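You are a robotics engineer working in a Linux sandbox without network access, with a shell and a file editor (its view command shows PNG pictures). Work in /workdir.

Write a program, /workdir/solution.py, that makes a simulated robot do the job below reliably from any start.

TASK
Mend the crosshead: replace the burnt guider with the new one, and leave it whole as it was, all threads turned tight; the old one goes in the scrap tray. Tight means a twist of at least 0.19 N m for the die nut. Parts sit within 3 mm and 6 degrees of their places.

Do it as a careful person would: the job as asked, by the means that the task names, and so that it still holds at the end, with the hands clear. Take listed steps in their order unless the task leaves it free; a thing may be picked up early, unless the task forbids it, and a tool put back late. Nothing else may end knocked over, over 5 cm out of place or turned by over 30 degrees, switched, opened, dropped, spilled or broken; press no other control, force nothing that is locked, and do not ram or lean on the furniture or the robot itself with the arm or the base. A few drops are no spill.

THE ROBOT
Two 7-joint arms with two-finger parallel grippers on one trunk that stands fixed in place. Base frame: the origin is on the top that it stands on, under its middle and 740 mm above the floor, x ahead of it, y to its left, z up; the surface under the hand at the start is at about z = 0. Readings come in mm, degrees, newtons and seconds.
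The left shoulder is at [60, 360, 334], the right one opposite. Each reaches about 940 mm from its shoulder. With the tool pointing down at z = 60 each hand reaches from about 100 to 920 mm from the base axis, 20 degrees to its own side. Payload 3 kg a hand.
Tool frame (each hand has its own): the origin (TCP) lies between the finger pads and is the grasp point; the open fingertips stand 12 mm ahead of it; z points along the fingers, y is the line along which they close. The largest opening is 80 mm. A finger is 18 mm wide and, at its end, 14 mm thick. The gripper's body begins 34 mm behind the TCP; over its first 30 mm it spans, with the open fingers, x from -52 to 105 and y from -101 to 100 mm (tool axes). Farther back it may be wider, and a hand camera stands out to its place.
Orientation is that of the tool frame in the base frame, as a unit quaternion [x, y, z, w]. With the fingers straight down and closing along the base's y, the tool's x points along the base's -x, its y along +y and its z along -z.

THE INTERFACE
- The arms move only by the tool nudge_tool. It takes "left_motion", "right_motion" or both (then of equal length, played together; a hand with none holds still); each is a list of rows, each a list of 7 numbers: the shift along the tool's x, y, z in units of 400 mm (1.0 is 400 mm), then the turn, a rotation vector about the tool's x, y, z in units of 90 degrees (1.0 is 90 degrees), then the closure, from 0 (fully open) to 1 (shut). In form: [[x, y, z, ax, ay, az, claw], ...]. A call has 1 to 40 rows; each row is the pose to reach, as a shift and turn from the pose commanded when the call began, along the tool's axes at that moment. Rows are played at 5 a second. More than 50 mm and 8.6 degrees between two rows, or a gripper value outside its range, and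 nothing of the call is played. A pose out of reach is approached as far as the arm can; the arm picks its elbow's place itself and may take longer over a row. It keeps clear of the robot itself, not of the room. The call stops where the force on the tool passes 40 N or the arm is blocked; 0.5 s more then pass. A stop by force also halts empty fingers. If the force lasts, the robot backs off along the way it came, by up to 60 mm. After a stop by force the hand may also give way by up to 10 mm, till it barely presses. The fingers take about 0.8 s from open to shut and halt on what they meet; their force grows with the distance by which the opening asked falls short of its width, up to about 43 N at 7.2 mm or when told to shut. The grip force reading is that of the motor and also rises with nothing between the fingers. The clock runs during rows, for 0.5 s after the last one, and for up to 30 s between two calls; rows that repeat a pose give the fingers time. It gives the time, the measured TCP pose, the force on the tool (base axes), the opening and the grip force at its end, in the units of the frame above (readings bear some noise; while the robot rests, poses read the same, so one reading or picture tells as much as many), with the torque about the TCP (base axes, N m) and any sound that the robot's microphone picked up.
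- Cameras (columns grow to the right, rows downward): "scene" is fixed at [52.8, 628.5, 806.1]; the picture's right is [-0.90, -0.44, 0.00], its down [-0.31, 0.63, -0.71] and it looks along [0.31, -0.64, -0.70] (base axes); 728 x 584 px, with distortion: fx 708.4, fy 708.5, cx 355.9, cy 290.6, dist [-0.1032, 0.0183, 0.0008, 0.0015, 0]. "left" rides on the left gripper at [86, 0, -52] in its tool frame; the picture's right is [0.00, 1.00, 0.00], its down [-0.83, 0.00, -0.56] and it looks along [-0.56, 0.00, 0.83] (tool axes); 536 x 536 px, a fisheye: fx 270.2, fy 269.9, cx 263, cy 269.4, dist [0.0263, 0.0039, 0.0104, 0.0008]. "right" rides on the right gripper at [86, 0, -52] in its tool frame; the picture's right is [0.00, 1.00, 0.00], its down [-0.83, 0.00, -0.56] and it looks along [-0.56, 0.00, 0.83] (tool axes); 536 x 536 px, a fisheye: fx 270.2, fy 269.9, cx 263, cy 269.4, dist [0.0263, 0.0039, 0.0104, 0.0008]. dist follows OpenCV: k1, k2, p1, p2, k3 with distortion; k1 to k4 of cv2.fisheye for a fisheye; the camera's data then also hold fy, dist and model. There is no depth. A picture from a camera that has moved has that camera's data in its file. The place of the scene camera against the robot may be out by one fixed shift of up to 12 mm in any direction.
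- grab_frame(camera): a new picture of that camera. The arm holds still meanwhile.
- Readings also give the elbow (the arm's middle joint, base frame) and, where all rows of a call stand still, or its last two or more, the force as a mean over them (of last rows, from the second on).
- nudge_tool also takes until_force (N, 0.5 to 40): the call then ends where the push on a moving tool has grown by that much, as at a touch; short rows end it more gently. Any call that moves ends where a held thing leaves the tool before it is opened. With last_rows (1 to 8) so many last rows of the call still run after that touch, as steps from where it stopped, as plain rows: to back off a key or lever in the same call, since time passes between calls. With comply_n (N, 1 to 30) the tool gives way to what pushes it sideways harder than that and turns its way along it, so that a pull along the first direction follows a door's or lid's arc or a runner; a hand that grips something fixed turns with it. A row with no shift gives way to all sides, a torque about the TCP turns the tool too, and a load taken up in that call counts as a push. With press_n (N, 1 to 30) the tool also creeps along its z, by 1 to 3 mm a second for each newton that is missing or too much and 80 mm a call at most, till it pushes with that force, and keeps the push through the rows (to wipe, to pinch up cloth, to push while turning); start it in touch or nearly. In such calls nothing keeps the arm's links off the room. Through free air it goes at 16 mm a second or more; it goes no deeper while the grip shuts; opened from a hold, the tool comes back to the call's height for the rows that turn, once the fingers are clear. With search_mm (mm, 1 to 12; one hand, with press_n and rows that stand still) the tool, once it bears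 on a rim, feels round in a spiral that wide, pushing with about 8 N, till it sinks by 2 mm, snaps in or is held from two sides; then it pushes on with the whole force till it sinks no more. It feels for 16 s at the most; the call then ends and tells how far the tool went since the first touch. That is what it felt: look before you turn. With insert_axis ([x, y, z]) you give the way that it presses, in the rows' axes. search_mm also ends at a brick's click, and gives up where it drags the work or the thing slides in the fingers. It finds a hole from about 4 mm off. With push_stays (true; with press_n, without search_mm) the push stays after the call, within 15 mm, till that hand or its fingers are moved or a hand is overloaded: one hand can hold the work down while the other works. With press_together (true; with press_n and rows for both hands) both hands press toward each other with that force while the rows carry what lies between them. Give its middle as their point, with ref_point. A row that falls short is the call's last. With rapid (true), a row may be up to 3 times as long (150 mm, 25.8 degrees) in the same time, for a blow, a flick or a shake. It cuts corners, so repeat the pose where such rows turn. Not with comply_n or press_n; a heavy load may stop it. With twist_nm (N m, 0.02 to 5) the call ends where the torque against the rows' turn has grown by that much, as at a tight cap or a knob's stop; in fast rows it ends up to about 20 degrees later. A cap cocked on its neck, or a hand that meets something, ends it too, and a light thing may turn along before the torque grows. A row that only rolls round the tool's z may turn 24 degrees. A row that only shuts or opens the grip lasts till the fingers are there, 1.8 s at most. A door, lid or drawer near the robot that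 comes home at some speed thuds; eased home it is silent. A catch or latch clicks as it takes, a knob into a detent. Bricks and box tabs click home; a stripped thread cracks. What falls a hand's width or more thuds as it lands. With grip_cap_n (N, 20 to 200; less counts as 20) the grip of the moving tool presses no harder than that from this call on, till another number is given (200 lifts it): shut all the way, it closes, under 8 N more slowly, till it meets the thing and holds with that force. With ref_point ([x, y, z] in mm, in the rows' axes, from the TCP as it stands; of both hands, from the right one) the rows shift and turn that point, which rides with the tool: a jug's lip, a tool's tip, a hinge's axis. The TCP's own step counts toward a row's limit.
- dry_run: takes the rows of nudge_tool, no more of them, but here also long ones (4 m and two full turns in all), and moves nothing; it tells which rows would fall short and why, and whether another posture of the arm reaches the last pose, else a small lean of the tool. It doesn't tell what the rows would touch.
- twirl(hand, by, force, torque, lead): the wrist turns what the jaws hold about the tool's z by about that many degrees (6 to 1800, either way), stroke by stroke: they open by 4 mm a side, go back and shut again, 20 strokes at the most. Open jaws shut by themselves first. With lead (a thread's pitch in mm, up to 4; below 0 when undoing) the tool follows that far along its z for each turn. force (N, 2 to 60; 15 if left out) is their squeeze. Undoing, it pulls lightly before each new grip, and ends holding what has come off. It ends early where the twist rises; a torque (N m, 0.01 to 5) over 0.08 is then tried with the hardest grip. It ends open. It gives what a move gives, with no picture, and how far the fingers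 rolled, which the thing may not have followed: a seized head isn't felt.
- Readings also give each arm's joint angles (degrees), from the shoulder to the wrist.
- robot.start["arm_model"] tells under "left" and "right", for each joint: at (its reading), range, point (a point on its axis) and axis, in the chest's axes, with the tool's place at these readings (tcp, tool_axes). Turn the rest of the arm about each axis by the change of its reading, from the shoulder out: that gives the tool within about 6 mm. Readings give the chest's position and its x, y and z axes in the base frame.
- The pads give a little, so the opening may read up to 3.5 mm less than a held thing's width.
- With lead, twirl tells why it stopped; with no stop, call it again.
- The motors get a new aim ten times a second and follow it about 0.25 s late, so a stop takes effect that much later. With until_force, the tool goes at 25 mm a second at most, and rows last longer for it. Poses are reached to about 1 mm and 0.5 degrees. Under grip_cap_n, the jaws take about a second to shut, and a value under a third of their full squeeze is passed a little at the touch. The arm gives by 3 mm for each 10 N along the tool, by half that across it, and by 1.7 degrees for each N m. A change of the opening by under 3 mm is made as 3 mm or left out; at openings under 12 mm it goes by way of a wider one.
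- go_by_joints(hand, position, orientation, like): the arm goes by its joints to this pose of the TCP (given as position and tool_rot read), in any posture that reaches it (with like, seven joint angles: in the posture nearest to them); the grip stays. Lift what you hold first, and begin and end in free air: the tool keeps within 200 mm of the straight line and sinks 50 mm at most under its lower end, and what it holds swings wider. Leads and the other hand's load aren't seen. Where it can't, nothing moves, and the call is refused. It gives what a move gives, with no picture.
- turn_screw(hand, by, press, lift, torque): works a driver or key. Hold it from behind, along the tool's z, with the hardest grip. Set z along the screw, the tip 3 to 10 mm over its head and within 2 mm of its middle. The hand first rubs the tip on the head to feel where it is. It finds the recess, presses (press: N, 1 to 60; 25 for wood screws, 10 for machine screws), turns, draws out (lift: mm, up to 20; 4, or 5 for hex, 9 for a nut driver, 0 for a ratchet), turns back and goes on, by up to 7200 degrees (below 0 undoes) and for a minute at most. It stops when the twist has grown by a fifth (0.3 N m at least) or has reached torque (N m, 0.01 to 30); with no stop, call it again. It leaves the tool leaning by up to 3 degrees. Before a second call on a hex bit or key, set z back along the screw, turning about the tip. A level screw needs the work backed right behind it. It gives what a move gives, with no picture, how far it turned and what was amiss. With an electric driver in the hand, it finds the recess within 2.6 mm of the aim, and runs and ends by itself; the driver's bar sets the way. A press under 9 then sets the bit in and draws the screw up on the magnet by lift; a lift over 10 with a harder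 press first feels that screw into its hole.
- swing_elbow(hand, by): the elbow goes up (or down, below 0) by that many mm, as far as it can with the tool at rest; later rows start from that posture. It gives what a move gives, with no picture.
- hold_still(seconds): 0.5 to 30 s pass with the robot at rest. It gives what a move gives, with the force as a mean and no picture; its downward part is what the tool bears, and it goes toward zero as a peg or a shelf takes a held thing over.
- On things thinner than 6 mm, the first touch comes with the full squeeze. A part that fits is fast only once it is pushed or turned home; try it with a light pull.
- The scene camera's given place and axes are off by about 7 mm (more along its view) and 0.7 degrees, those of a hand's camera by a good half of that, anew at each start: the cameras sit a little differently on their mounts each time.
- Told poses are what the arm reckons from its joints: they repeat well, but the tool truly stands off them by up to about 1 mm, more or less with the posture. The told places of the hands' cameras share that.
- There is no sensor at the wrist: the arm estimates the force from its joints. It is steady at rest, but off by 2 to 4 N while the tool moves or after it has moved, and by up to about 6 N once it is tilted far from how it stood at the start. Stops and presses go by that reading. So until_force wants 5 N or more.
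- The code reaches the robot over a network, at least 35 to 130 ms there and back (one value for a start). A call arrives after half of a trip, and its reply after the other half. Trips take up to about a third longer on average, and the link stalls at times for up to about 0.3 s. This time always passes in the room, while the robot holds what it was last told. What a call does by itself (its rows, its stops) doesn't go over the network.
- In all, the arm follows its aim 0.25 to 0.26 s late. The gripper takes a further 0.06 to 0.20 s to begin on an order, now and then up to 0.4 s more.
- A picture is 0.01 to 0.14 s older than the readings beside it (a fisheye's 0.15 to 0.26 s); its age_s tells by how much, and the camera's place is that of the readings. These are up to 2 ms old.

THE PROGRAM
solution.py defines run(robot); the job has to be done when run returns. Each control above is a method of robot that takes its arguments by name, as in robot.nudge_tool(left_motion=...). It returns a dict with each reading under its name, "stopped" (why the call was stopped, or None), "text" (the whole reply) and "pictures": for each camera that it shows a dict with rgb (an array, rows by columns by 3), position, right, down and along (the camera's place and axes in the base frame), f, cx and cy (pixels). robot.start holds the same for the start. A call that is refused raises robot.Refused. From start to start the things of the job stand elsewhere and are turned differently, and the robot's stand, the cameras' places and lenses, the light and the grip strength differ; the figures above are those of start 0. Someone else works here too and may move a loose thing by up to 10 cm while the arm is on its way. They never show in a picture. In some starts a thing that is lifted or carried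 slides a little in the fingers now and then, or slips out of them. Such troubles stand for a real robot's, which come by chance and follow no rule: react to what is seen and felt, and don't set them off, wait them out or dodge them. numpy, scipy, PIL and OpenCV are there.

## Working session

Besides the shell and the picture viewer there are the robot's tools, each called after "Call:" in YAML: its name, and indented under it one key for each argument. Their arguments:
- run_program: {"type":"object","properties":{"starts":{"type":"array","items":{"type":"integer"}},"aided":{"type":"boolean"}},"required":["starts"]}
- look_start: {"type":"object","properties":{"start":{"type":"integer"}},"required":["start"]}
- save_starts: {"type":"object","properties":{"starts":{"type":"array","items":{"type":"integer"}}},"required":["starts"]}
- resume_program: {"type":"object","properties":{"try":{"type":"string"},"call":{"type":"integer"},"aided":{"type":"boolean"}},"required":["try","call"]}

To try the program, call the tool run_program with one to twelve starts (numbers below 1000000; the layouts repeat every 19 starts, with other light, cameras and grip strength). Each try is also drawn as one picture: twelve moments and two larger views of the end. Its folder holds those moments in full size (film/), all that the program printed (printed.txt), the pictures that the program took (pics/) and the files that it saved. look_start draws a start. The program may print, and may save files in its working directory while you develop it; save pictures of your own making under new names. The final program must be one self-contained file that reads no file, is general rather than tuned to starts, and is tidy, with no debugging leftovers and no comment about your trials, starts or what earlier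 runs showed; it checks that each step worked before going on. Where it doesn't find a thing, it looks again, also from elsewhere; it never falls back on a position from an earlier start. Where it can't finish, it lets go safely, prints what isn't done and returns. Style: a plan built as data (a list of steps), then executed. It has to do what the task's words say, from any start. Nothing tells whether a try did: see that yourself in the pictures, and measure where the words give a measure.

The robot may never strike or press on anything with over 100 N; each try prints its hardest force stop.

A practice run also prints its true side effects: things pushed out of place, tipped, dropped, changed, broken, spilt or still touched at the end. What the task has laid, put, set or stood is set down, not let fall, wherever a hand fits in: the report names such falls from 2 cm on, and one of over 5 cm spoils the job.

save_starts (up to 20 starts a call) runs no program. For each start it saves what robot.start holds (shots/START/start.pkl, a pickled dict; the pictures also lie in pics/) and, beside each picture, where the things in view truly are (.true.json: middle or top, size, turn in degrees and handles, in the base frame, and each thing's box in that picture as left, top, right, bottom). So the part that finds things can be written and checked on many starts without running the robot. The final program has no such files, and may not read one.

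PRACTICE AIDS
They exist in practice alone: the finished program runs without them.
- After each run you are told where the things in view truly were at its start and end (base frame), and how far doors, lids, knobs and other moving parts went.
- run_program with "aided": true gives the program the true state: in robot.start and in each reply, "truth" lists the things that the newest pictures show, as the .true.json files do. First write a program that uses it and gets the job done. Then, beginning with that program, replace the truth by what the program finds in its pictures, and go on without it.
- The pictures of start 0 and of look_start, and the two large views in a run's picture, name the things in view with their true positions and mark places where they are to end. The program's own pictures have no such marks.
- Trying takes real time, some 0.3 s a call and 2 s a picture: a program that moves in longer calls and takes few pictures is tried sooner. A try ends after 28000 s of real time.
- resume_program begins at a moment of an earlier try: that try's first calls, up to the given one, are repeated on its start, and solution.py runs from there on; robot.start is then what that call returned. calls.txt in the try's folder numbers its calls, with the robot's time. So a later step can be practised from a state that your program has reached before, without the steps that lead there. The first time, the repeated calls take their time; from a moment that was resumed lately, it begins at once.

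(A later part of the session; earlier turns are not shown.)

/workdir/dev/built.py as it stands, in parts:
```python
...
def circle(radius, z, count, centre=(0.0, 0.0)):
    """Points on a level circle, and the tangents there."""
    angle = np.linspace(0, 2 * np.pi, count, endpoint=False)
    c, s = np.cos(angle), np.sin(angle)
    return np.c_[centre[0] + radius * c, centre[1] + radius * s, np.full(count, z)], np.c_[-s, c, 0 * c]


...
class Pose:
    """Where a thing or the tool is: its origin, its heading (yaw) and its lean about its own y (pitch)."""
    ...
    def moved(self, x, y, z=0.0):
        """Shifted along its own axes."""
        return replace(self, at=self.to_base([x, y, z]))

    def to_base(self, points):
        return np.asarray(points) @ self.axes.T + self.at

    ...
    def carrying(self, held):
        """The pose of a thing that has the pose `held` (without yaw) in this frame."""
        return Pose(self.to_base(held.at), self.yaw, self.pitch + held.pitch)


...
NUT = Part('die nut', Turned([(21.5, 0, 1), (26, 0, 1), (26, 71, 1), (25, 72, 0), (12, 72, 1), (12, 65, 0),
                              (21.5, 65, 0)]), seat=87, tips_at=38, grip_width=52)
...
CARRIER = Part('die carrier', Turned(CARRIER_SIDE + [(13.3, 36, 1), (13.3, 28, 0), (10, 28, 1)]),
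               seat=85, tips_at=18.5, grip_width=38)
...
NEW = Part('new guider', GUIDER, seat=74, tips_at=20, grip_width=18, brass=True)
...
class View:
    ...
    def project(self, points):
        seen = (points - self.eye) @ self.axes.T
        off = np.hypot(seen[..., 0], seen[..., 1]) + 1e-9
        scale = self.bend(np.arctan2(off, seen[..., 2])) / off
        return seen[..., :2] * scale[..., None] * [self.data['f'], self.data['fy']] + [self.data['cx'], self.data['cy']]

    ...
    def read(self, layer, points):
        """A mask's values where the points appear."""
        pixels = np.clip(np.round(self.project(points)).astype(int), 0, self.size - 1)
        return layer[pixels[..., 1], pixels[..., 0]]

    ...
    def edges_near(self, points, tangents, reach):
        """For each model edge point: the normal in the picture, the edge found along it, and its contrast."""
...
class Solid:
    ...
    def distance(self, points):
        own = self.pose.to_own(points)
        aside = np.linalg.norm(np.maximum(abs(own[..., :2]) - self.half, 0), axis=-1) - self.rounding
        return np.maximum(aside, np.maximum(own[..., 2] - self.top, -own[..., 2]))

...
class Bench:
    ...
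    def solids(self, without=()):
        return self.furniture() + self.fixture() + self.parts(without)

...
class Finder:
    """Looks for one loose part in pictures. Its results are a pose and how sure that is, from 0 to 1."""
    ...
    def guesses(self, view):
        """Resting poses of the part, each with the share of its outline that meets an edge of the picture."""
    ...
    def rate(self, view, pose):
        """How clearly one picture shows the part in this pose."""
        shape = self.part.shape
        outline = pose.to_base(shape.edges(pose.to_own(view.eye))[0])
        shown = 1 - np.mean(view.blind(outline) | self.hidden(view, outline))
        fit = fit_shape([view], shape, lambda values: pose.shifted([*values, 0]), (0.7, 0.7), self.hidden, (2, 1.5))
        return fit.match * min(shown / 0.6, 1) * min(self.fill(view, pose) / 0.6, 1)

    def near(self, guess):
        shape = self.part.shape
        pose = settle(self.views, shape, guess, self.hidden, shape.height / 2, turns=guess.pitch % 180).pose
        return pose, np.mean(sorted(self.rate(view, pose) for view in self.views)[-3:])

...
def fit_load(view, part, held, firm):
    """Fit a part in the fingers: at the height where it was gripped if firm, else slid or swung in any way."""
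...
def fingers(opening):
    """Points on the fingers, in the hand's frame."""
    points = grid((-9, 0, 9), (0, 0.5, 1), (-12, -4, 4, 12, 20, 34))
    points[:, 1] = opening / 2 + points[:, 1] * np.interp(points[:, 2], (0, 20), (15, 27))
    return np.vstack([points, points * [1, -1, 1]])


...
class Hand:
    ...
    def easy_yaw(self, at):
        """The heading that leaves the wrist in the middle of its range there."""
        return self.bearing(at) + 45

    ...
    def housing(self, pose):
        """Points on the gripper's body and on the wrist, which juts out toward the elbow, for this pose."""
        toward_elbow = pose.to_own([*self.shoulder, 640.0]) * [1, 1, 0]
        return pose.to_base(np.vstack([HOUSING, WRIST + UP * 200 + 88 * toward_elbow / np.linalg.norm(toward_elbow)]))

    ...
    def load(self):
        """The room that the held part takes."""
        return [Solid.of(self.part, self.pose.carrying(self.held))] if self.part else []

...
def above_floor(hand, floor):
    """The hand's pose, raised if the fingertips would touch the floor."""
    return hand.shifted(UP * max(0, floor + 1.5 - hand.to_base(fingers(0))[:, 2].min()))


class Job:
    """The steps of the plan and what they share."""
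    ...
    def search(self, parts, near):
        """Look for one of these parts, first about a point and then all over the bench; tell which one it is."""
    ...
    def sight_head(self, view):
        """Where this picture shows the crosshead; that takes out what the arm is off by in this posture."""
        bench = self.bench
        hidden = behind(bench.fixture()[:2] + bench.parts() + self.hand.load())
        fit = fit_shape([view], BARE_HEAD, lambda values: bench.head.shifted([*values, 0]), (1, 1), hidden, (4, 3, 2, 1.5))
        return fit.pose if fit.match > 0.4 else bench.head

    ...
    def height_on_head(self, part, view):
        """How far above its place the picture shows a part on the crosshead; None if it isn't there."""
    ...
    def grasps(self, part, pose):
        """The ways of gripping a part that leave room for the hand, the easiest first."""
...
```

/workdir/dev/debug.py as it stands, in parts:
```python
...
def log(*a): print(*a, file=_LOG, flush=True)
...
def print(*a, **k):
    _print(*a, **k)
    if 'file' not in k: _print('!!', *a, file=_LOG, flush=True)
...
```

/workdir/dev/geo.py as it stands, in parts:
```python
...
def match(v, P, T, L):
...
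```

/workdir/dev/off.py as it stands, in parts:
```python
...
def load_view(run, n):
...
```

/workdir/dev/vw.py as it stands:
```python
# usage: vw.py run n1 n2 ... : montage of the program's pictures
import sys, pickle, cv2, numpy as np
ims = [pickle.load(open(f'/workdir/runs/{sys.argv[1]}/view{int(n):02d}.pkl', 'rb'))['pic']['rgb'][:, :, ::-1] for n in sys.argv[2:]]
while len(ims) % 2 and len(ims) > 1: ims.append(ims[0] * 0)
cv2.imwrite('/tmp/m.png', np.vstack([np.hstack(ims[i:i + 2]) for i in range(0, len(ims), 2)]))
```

View /tmp/m.png

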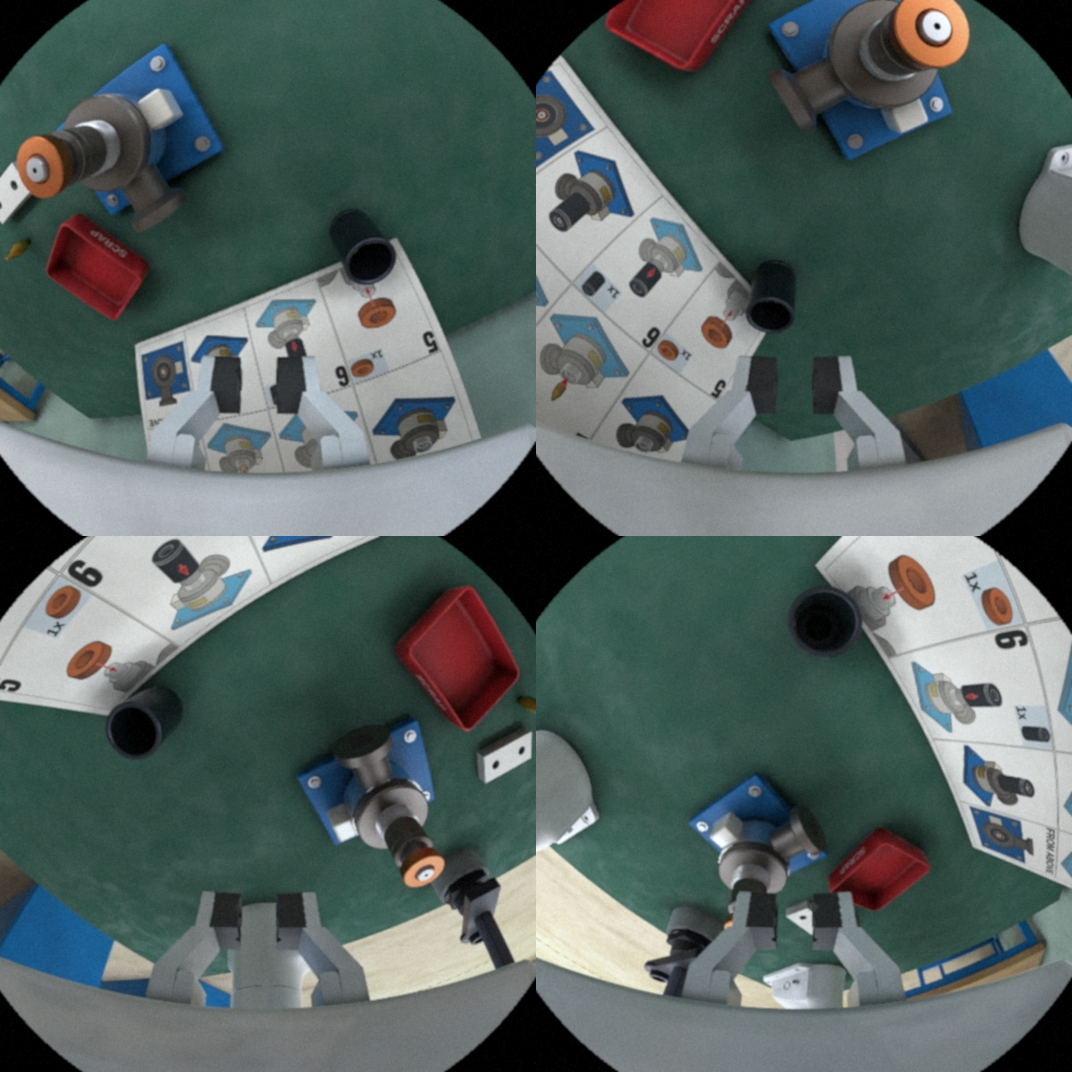

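```bash
cd /workdir && grep -n -E "choose_grasp  new|dry runs" runs/021_start106/log.txt | head -4 | cut -c1-200; grep -h -E "choose_grasp  new|placing  P.* 74\." runs/017_start68/log.txt runs/019_start77/log.txt | cut -c1-200; cd dev; cat > t19.py <<'E'
from off import *
class FakeRobot:
    start = {'right_position': [300, 0, 200], 'right_tool_rot': [0, 1, 0, 0], 'right_joint angles': [0] * 7, 'right_grip_width': 40}
def job_at(run, n):
    v, b, T = load_view(run, n); j = Job(FakeRobot()); j.bench = b; return j, b, T
if __name__ == '__main__':
    j, b, T = job_at('021_start106', 12)
    print({p.name: q.at for p, q in b.loose.items()}, b.leaflet)
    pose = b.loose[NEW]; solids = b.solids(without=[NEW])
    for g in j.grasps(NEW, pose)[:8]: print(g)
    for yaw in (90, 270, -90):
      for pitch in (0, 25, -25, 35, -35):
        hand = above_floor(Pose(pose.moved(0, 0, 30).at, yaw, pitch), 0)
        print(yaw, pitch, round(j.hand.easy_yaw(hand.at)), [(i, round(s.distance(hand.to_base(fingers(32))).min()), round(s.distance(j.hand.housing(hand)).min())) for i, s in enumerate(solids) if min(s.distance(hand.to_base(fingers(32))).min(), s.distance(j.hand.housing(hand)).min()) < 5], round(j.hand.housing(hand)[:, 2].min()))
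E
python t19.py
```

```text
148:    choose_grasp  new guider P([359.1  13.8   9. ] y270 p90.0) -> None
169:    choose_grasp  new guider P([359.4  13.6   9. ] y270 p90.0) -> None
190:    choose_grasp  new guider P([359.6  13.8   9. ] y269 p90.0) -> None
211:    choose_grasp  new guider P([359.5  13.7   9. ] y270 p90.0) -> None
    choose_grasp  new guider P([358.3  12.8   9. ] y270 p90.0) -> G(P([358.4 -20.4  16.2] y90 p-25.0) o46 held P([ 27.1  -0.  -20.5] y0 p-65.0))
    placing  P([304.   99.9  74. ] y-0 p0.0) -> P([304.  107.1 107.2] y90 p65.0)
    choose_grasp  new guider P([278.5  79.8   9. ] y8 p90.0) -> G(P([311.4  84.5  16.2] y8 p25.0) o46 held P([-27.1  -0.  -20.5] y0 p65.0))
    placing  P([205.5 149.   74. ] y-0 p0.0) -> P([205.5 141.8 107.2] y90 p-65.0)
{'new guider': array([359.14,  13.79,   9.  ]), 'die nut': array([160.08,  79.61,   0.  ]), 'die pack': array([ 380.25, -140.55,    0.  ]), 'burnt guider': array([173.11, -68.  ,   4.  ])} Pose(at=array([535.01,  23.42,   0.  ]), yaw=-4.0, pitch=0.0)
90 0 94 [(22, 96, -4)] 48
90 25 94 [] 33
90 -25 94 [(22, 83, -15)] 8
90 35 94 [(12, 62, 0), (14, 49, 3)] 22
90 -35 94 [(22, 79, -18)] -12
270 0 94 [(12, 80, 0), (14, 66, -10)] 48
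270 25 94 [] 33
270 -25 94 [(12, 66, 0), (14, 53, -10), (16, 25, 0)] 8
270 35 94 [] 22
270 -35 94 [(12, 62, 0), (14, 49, -10), (16, 23, 0)] -12
-90 0 94 [(12, 80, 0), (14, 66, -10)] 48
-90 25 94 [] 33
-90 -25 94 [(12, 66, 0), (14, 53, -10), (16, 25, 0)] 8
-90 35 94 [] 22
-90 -35 94 [(12, 62, 0), (14, 49, -10), (16, 23, 0)] -12
```

```bash
cd /workdir/dev && cat > t20.py <<'E'
import pickle, numpy as np
R = pickle.load(open('cand.pkl', 'rb'))
def f(r):
    m, sh, fi, su, d = r.T
    return np.sort(m * np.minimum(fi / 0.6, 1) * np.minimum(sh / 0.6, 1))[-3:].mean()
for c, present, t, out in R:
    if c[2] in ('die pack', 'carrier with the die', 'die carrier'):
        o = max(out, key=lambda o: f(o[3])); print(c, present, f't{t["tilt"]} best {f(o[3]):.2f} err {o[0]:.0f} p{o[1]}')
E
python t20.py; cd ..; grep -E "anywhere|picture|!!" runs/021_start109/log.txt | sed -n '7,32p' | cut -c1-120;  grep -E "anywhere" runs/021_start101/log.txt; python dev/vw.py 021_start109 8 9 10 11
```

```text
('020_start81', 21, 'die pack') False t90 best 0.57 err 0 p90
('020_start81', 21, 'carrier with the die') False t90 best 0.61 err 0 p90
('020_start81', 21, 'die carrier') True t90 best 0.73 err 0 p90
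('020_start85', 39, 'die pack') True t0 best 0.71 err 1 p0
('020_start85', 39, 'carrier with the die') False t0 best 0.54 err 1 p0
('020_start85', 39, 'die carrier') False t0 best 0.47 err 1 p0
('020_start85', 44, 'die pack') True t0 best 0.67 err 2 p0
('020_start85', 44, 'carrier with the die') False t0 best 0.43 err 26 p180
('020_start85', 44, 'die carrier') False t0 best 0.36 err 304 p90
('020_start89', 12, 'die pack') True t0 best 0.70 err 1 p0
('020_start89', 12, 'carrier with the die') False t0 best 0.47 err 26 p180
('020_start89', 12, 'die carrier') False t0 best 0.48 err 1 p0
('020_start90', 12, 'die pack') True t0 best 0.64 err 1 p0
('020_start90', 12, 'carrier with the die') False t0 best 0.49 err 26 p180
('020_start90', 12, 'die carrier') False t0 best 0.43 err 310 p90
('020_start90', 23, 'die pack') True t0 best 0.75 err 1 p0
('020_start90', 23, 'carrier with the die') False t0 best 0.56 err 1 p0
('020_start90', 23, 'die carrier') False t0 best 0.46 err 0 p0
('020_start90', 28, 'die pack') True t0 best 0.71 err 1 p0
('020_start90', 28, 'carrier with the die') False t0 best 0.55 err 1 p0
('020_start90', 28, 'die carrier') False t0 best 0.37 err 5 p0
('020_start94', 12, 'die pack') False t90 best 0.48 err 5 p90
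('020_start94', 12, 'carrier with the die') False t90 best 0.55 err 2 p90
('020_start94', 12, 'die carrier') True t90 best 0.72 err 2 p90
  #17 picture 6
  #51 picture 7
  #59 picture 8
!! Trying again: the die pack has slipped from the fingers.
  #72 picture 9
  #75 picture 10
  #78 picture 11
  #81 picture 12
    anywhere die pack -> P([310.3  92.3  30.5] y185 p90.0) 0.50
    anywhere carrier with the die -> P([310.4  92.3  30.5] y185 p90.0) 0.58
    anywhere die carrier -> P([310.3  92.3  30.5] y185 p90.0) 0.70
  #84 picture 13
  #87 picture 14
  #90 picture 15
  #93 picture 16
    anywhere crosshead die -> P([157.5 -19.   13. ] y109 p90.0) 0.57
  #96 picture 17
  #99 picture 18
  #102 picture 19
  #105 picture 20
    anywhere pressure ring -> P([501.6  60.3  19. ] y280 p90.0) 0.58
  #109 picture 21
  #117 picture 22
  #122 picture 23
  #126 picture 24
  #134 picture 25
    anywhere new guider -> P([ 270.8 -141.6   -0. ] y0 p0.0) 0.62
    anywhere die nut -> P([455.9 261.6  72. ] y0 p180.0) 0.64
    anywhere die nut -> P([455.9 262.1   0. ] y0 p0.0) 0.64
```

View /tmp/m.png

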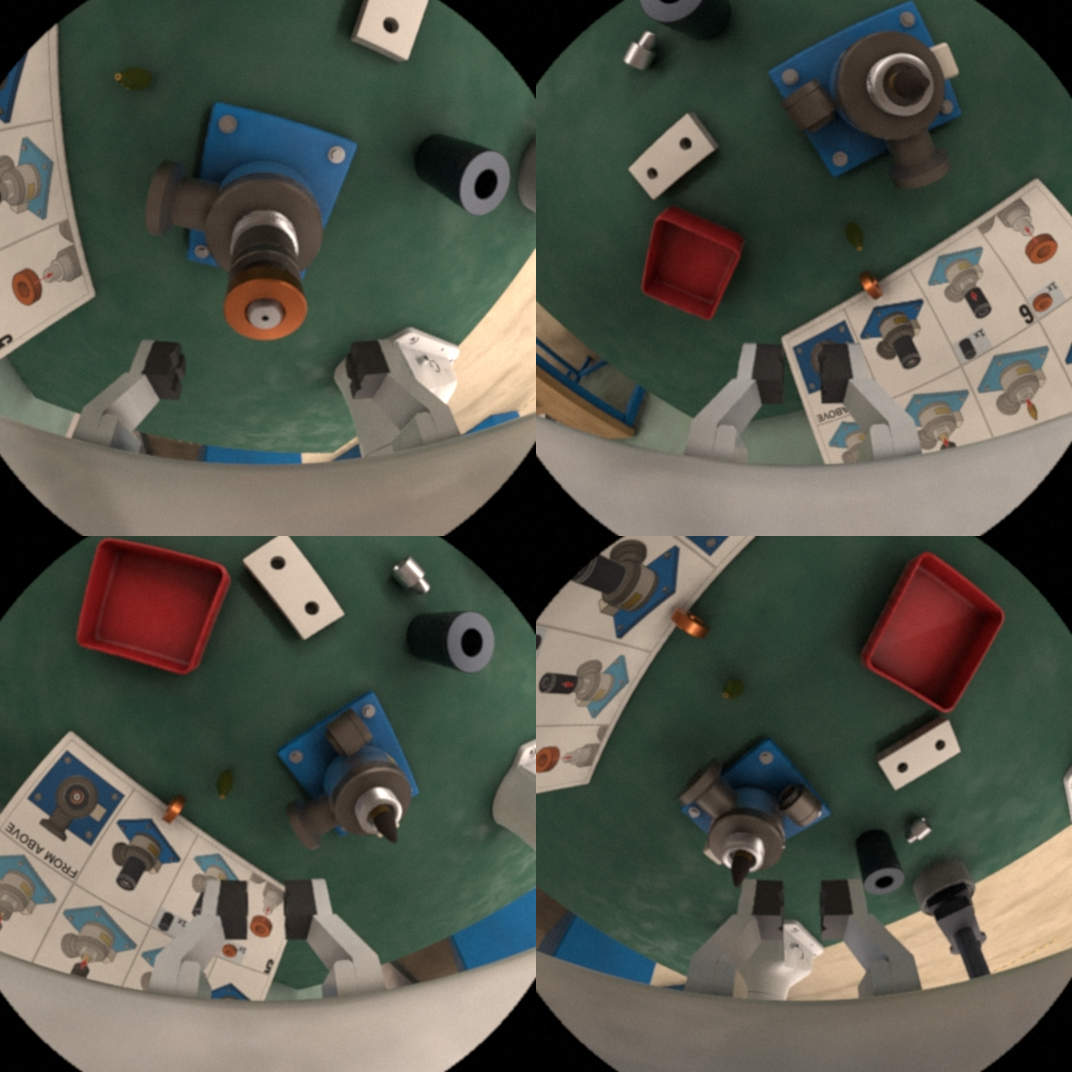

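```bash
cd /workdir && grep -B8 -E "anywhere die nut" runs/021_start101/log.txt | grep picture | tr '\n' ' '; cd dev; cat > t21.py <<'E'
from off import *
crops = []
for run, ns, at in (('021_start101', (7, 8, 9, 10), (455.9, 261.6)), ('021_start101', (22, 23, 24, 25), (455.9, 261.6)), ('021_start109', (9, 10, 11, 12), (160, 59.5)), ('020_start90', (26, 27, 28, 25), (159, 60))):
    row = []
    for n in ns:
        v, b, T = load_view(run, n); out = []
        for r in (5, 12, 15, 17, 19, 21.5, 23.5):
            P, Tn = circle(r, 72, 40, at)
            if r in (12, 21.5):
                _, px, c = v.edges_near(P, Tn, 2); out.append(f'e{np.mean(np.minimum(c / 0.25, 1)):.2f}')
            else: out.append(f'{v.read(v.image, P).mean():.0f}')
        print(run, n, out)
        u = np.clip(v.project(np.array([*at, 50.])).astype(int), 60, 476); row.append(cv2.resize((255 * (v.data['rgb'][u[1] - 60:u[1] + 60, u[0] - 60:u[0] + 60, ::-1] / 255) ** 0.6).astype(np.uint8), None, fx=1.5, fy=1.5))
    crops.append(np.hstack(row))
cv2.imwrite('/tmp/m.png', np.vstack(crops))
E
python t21.py
```

```text
  #62 picture 9   #65 picture 10   #147 picture 24   #150 picture 25 021_start101 7 ['6', 'e0.68', '7', '7', '13', 'e1.00', '49']
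021_start101 8 ['5', 'e0.55', '6', '6', '10', 'e1.00', '45']
021_start101 9 ['2', 'e0.61', '5', '5', '7', 'e1.00', '46']
021_start101 10 ['4', 'e0.75', '11', '14', '17', 'e0.99', '47']
021_start101 22 ['4', 'e0.59', '7', '8', '14', 'e0.95', '44']
021_start101 23 ['3', 'e0.68', '5', '6', '10', 'e1.00', '40']
021_start101 24 ['2', 'e0.59', '4', '4', '5', 'e1.00', '53']
021_start101 25 ['5', 'e0.70', '5', '6', '10', 'e0.82', '43']
021_start109 9 ['11', 'e0.30', '73', '75', '76', 'e0.09', '68']
021_start109 10 ['2', 'e1.00', '116', '117', '117', 'e0.06', '113']
021_start109 11 ['1', 'e1.00', '90', '93', '94', 'e0.01', '85']
021_start109 12 ['1', 'e1.00', '94', '96', '97', 'e0.13', '89']
020_start90 26 ['3', 'e0.00', '4', '5', '7', 'e0.00', '10']
020_start90 27 ['5', 'e1.00', '87', '92', '93', 'e0.83', '83']
020_start90 28 ['6', 'e0.95', '81', '88', '89', 'e0.63', '82']
020_start90 25 ['0', 'e0.00', '2', '7', '12', 'e0.00', '18']
```

View /tmp/m.png

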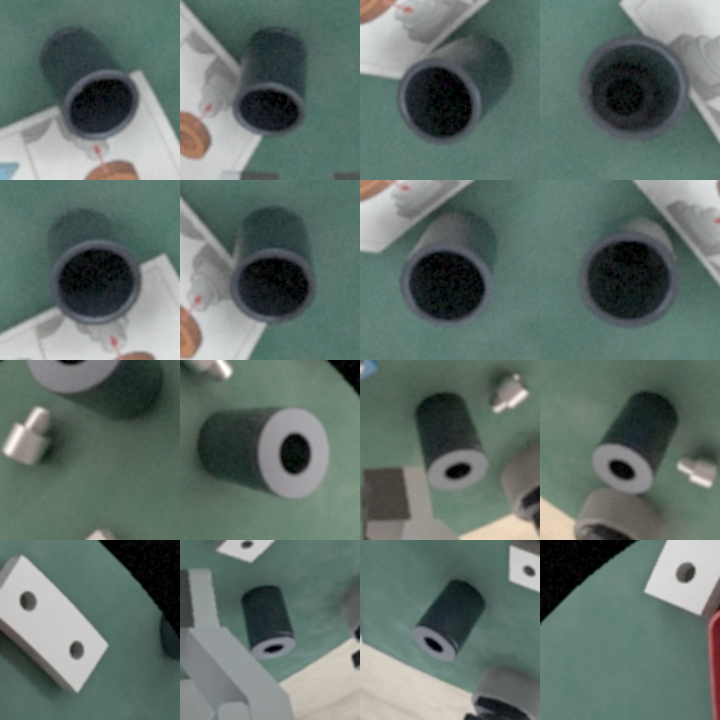

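```bash
cd /workdir/dev; cat > t22.py <<'E'
from off import *
for run, ns, at in (('021_start101', (7, 8, 9, 10), (455.9, 261.6)), ('021_start101', (22, 23, 24, 25), (455.9, 261.6)), ('021_start109', (9, 10, 11, 12), (160, 59.5))):
    L = [load_view(run, n) for n in ns]; b = L[-1][1]; f = Finder(NUT, b, [x[0] for x in L])
    for g in (Pose(np.array([*at, 0.])), Pose(np.array([*at, 72.]), 0, 180)):
        p, s = f.near(g); print(run, ns, g.pitch, round(s, 2), [round(f.rate(v, p), 2) for v in f.views])
    rated = sorted((e for view in f.views for e in f.guesses(view)), key=lambda e: -e[1])
    print([(p.pitch, round(float(s), 2)) for p, s in rated if p.pitch != 90][:8])
E
python t22.py
```

```text
021_start101 (7, 8, 9, 10) 0.0 0.63 [0.59, 0.61, 0.64, 0.63]
021_start101 (7, 8, 9, 10) 180 0.64 [0.55, 0.62, 0.64, 0.65]
[(180, 0.92), (180, 0.92), (180, 0.92), (180, 0.82), (180, 0.82), (0, 0.81), (0, 0.8), (0, 0.79)]
021_start101 (22, 23, 24, 25) 0.0 0.64 [0.54, 0.61, 0.64, 0.68]
021_start101 (22, 23, 24, 25) 180 0.63 [0.56, 0.61, 0.67, 0.6]
[(180, 0.87), (180, 0.84), (180, 0.84), (0, 0.78), (0, 0.76), (180, 0.72), (0, 0.7), (180, 0.67)]
021_start109 (9, 10, 11, 12) 0.0 0.76 [np.float64(0.52), 0.79, 0.76, 0.74]
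021_start109 (9, 10, 11, 12) 180 0.59 [np.float64(0.46), 0.6, 0.6, 0.57]
[(0, 0.99), (0, 0.99), (0, 0.98), (0, 0.97), (0, 0.95), (180, 0.92), (180, 0.91), (180, 0.88)]
```

```bash
cd /workdir/dev; cat > t23.py <<'E'
# regression of the single-picture fits under other tone settings
from t19 import *
import re
def tones(v, off, w):
    r, g, b = np.log(v.image + off).transpose(2, 0, 1)
    v.tones = cv2.merge([0.3 * np.sqrt(v.image.mean(2) + 8), w * (r - g), w * (b - g)])
SET = ((12, 2), (25, 2.3), (40, 2.6))
for off, w in SET:
    out = []
    for run, ns, at in (('021_start101', (7, 8, 9, 10), (455.9, 261.6)), ('021_start101', (22, 23, 24, 25), (455.9, 261.6)), ('021_start109', (9, 10, 11, 12), (160, 59.5))):
        L = [load_view(run, n) for n in ns]; [tones(x[0], off, w) for x in L]; f = Finder(NUT, L[-1][1], [x[0] for x in L])
        out.append([round(float(f.near(g)[1]), 2) for g in (Pose(np.array([*at, 0.])), Pose(np.array([*at, 72.]), 0, 180))])
    print(off, out)
res = {}
for d in sorted(glob.glob('/workdir/runs/021*')):
    run = d.split('/')[-1]; L = open(d + '/log.txt').read().split('\n'); n = 0; done = set()
    for l in L:
        if m := re.search(r'picture (\d+)', l): n = int(m[1])
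        m = re.match(r'\s+(fit_load|near|height_on_head|sight_head) +(die nut|die pack|burnt guider|new guider|)', l)
        if not m or (n, m[1]) in done: continue
        done.add((n, m[1])); v, b, T = load_view(run, n); part = NAMES.get(m[2]); j = Job(FakeRobot()); j.bench = b; j.hand.load = lambda: v.load
        t = part and T.get({'die pack': 'die carrier'}.get(m[2], m[2])); mid = part and (CARRIER if part.pieces else part).shape.height / 2
        for s in SET:
            tones(v, *s)
            if m[1] == 'fit_load' and t: f = fit_load(v, part, v.held, True); r = (f.match, np.linalg.norm((v.hand.carrying(f.pose).moved(0, 0, mid).at - t['centre'])[:2]))
            elif m[1] == 'near' and t and part in b.loose: q = b.loose[part]; p, sc = Finder(part, b, [v]).near(q); r = (sc, np.linalg.norm((p.moved(0, 0, mid).at - t['centre'])[:2]))
            elif m[1] == 'height_on_head': h = j.height_on_head(part, v); r = (h is not None, abs(h or 0))
            elif m[1] == 'sight_head': r = (1, np.linalg.norm(j.sight_head(v).at[:2] - np.round(b.head.at[:2] / 5) * 5))
            else: continue
            res.setdefault((m[1], m[2]), {}).setdefault(s, []).append(r)
for k, by in res.items():
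    print(k, len(by[SET[0]]), ' | '.join(f'm {np.mean(r[:,0]):.2f} min {r[:,0].min():.2f} e {r[:,1].mean():.2f} max {r[:,1].max():.1f}' for r in map(np.array, by.values())))
E
time python t23.py
```

```text
12 [[0.63, 0.64], [0.64, 0.63], [0.76, 0.59]]
25 [[0.61, 0.65], [0.62, 0.63], [0.76, 0.59]]
40 [[0.61, 0.65], [0.61, 0.62], [0.76, 0.58]]Traceback (most recent call last):
  File "/workdir/dev/t23.py", line 27, in <module>
    elif m[1] == 'height_on_head': h = j.height_on_head(part, v); r = (h is not None, abs(h or 0))
                                       ~~~~~~~~~~~~~~~~^^^^^^^^^
  File "/workdir/dev/built.py", line 1043, in height_on_head
    seat = at_height(self.sight_head(view), bench.seat(part).at[2])
                                            ~~~~~~~~~~^^^^^^
  File "/workdir/dev/built.py", line 457, in seat
    return self.head.shifted(UP * (NUT_TIGHT if part is NUT and self.nut_tight else part.seat))
                                                                                    ^^^^^^^^^
AttributeError: 'NoneType' object has no attribute 'seat'

real	0m48.563s
user	0m48.418s
sys	0m0.144s
```

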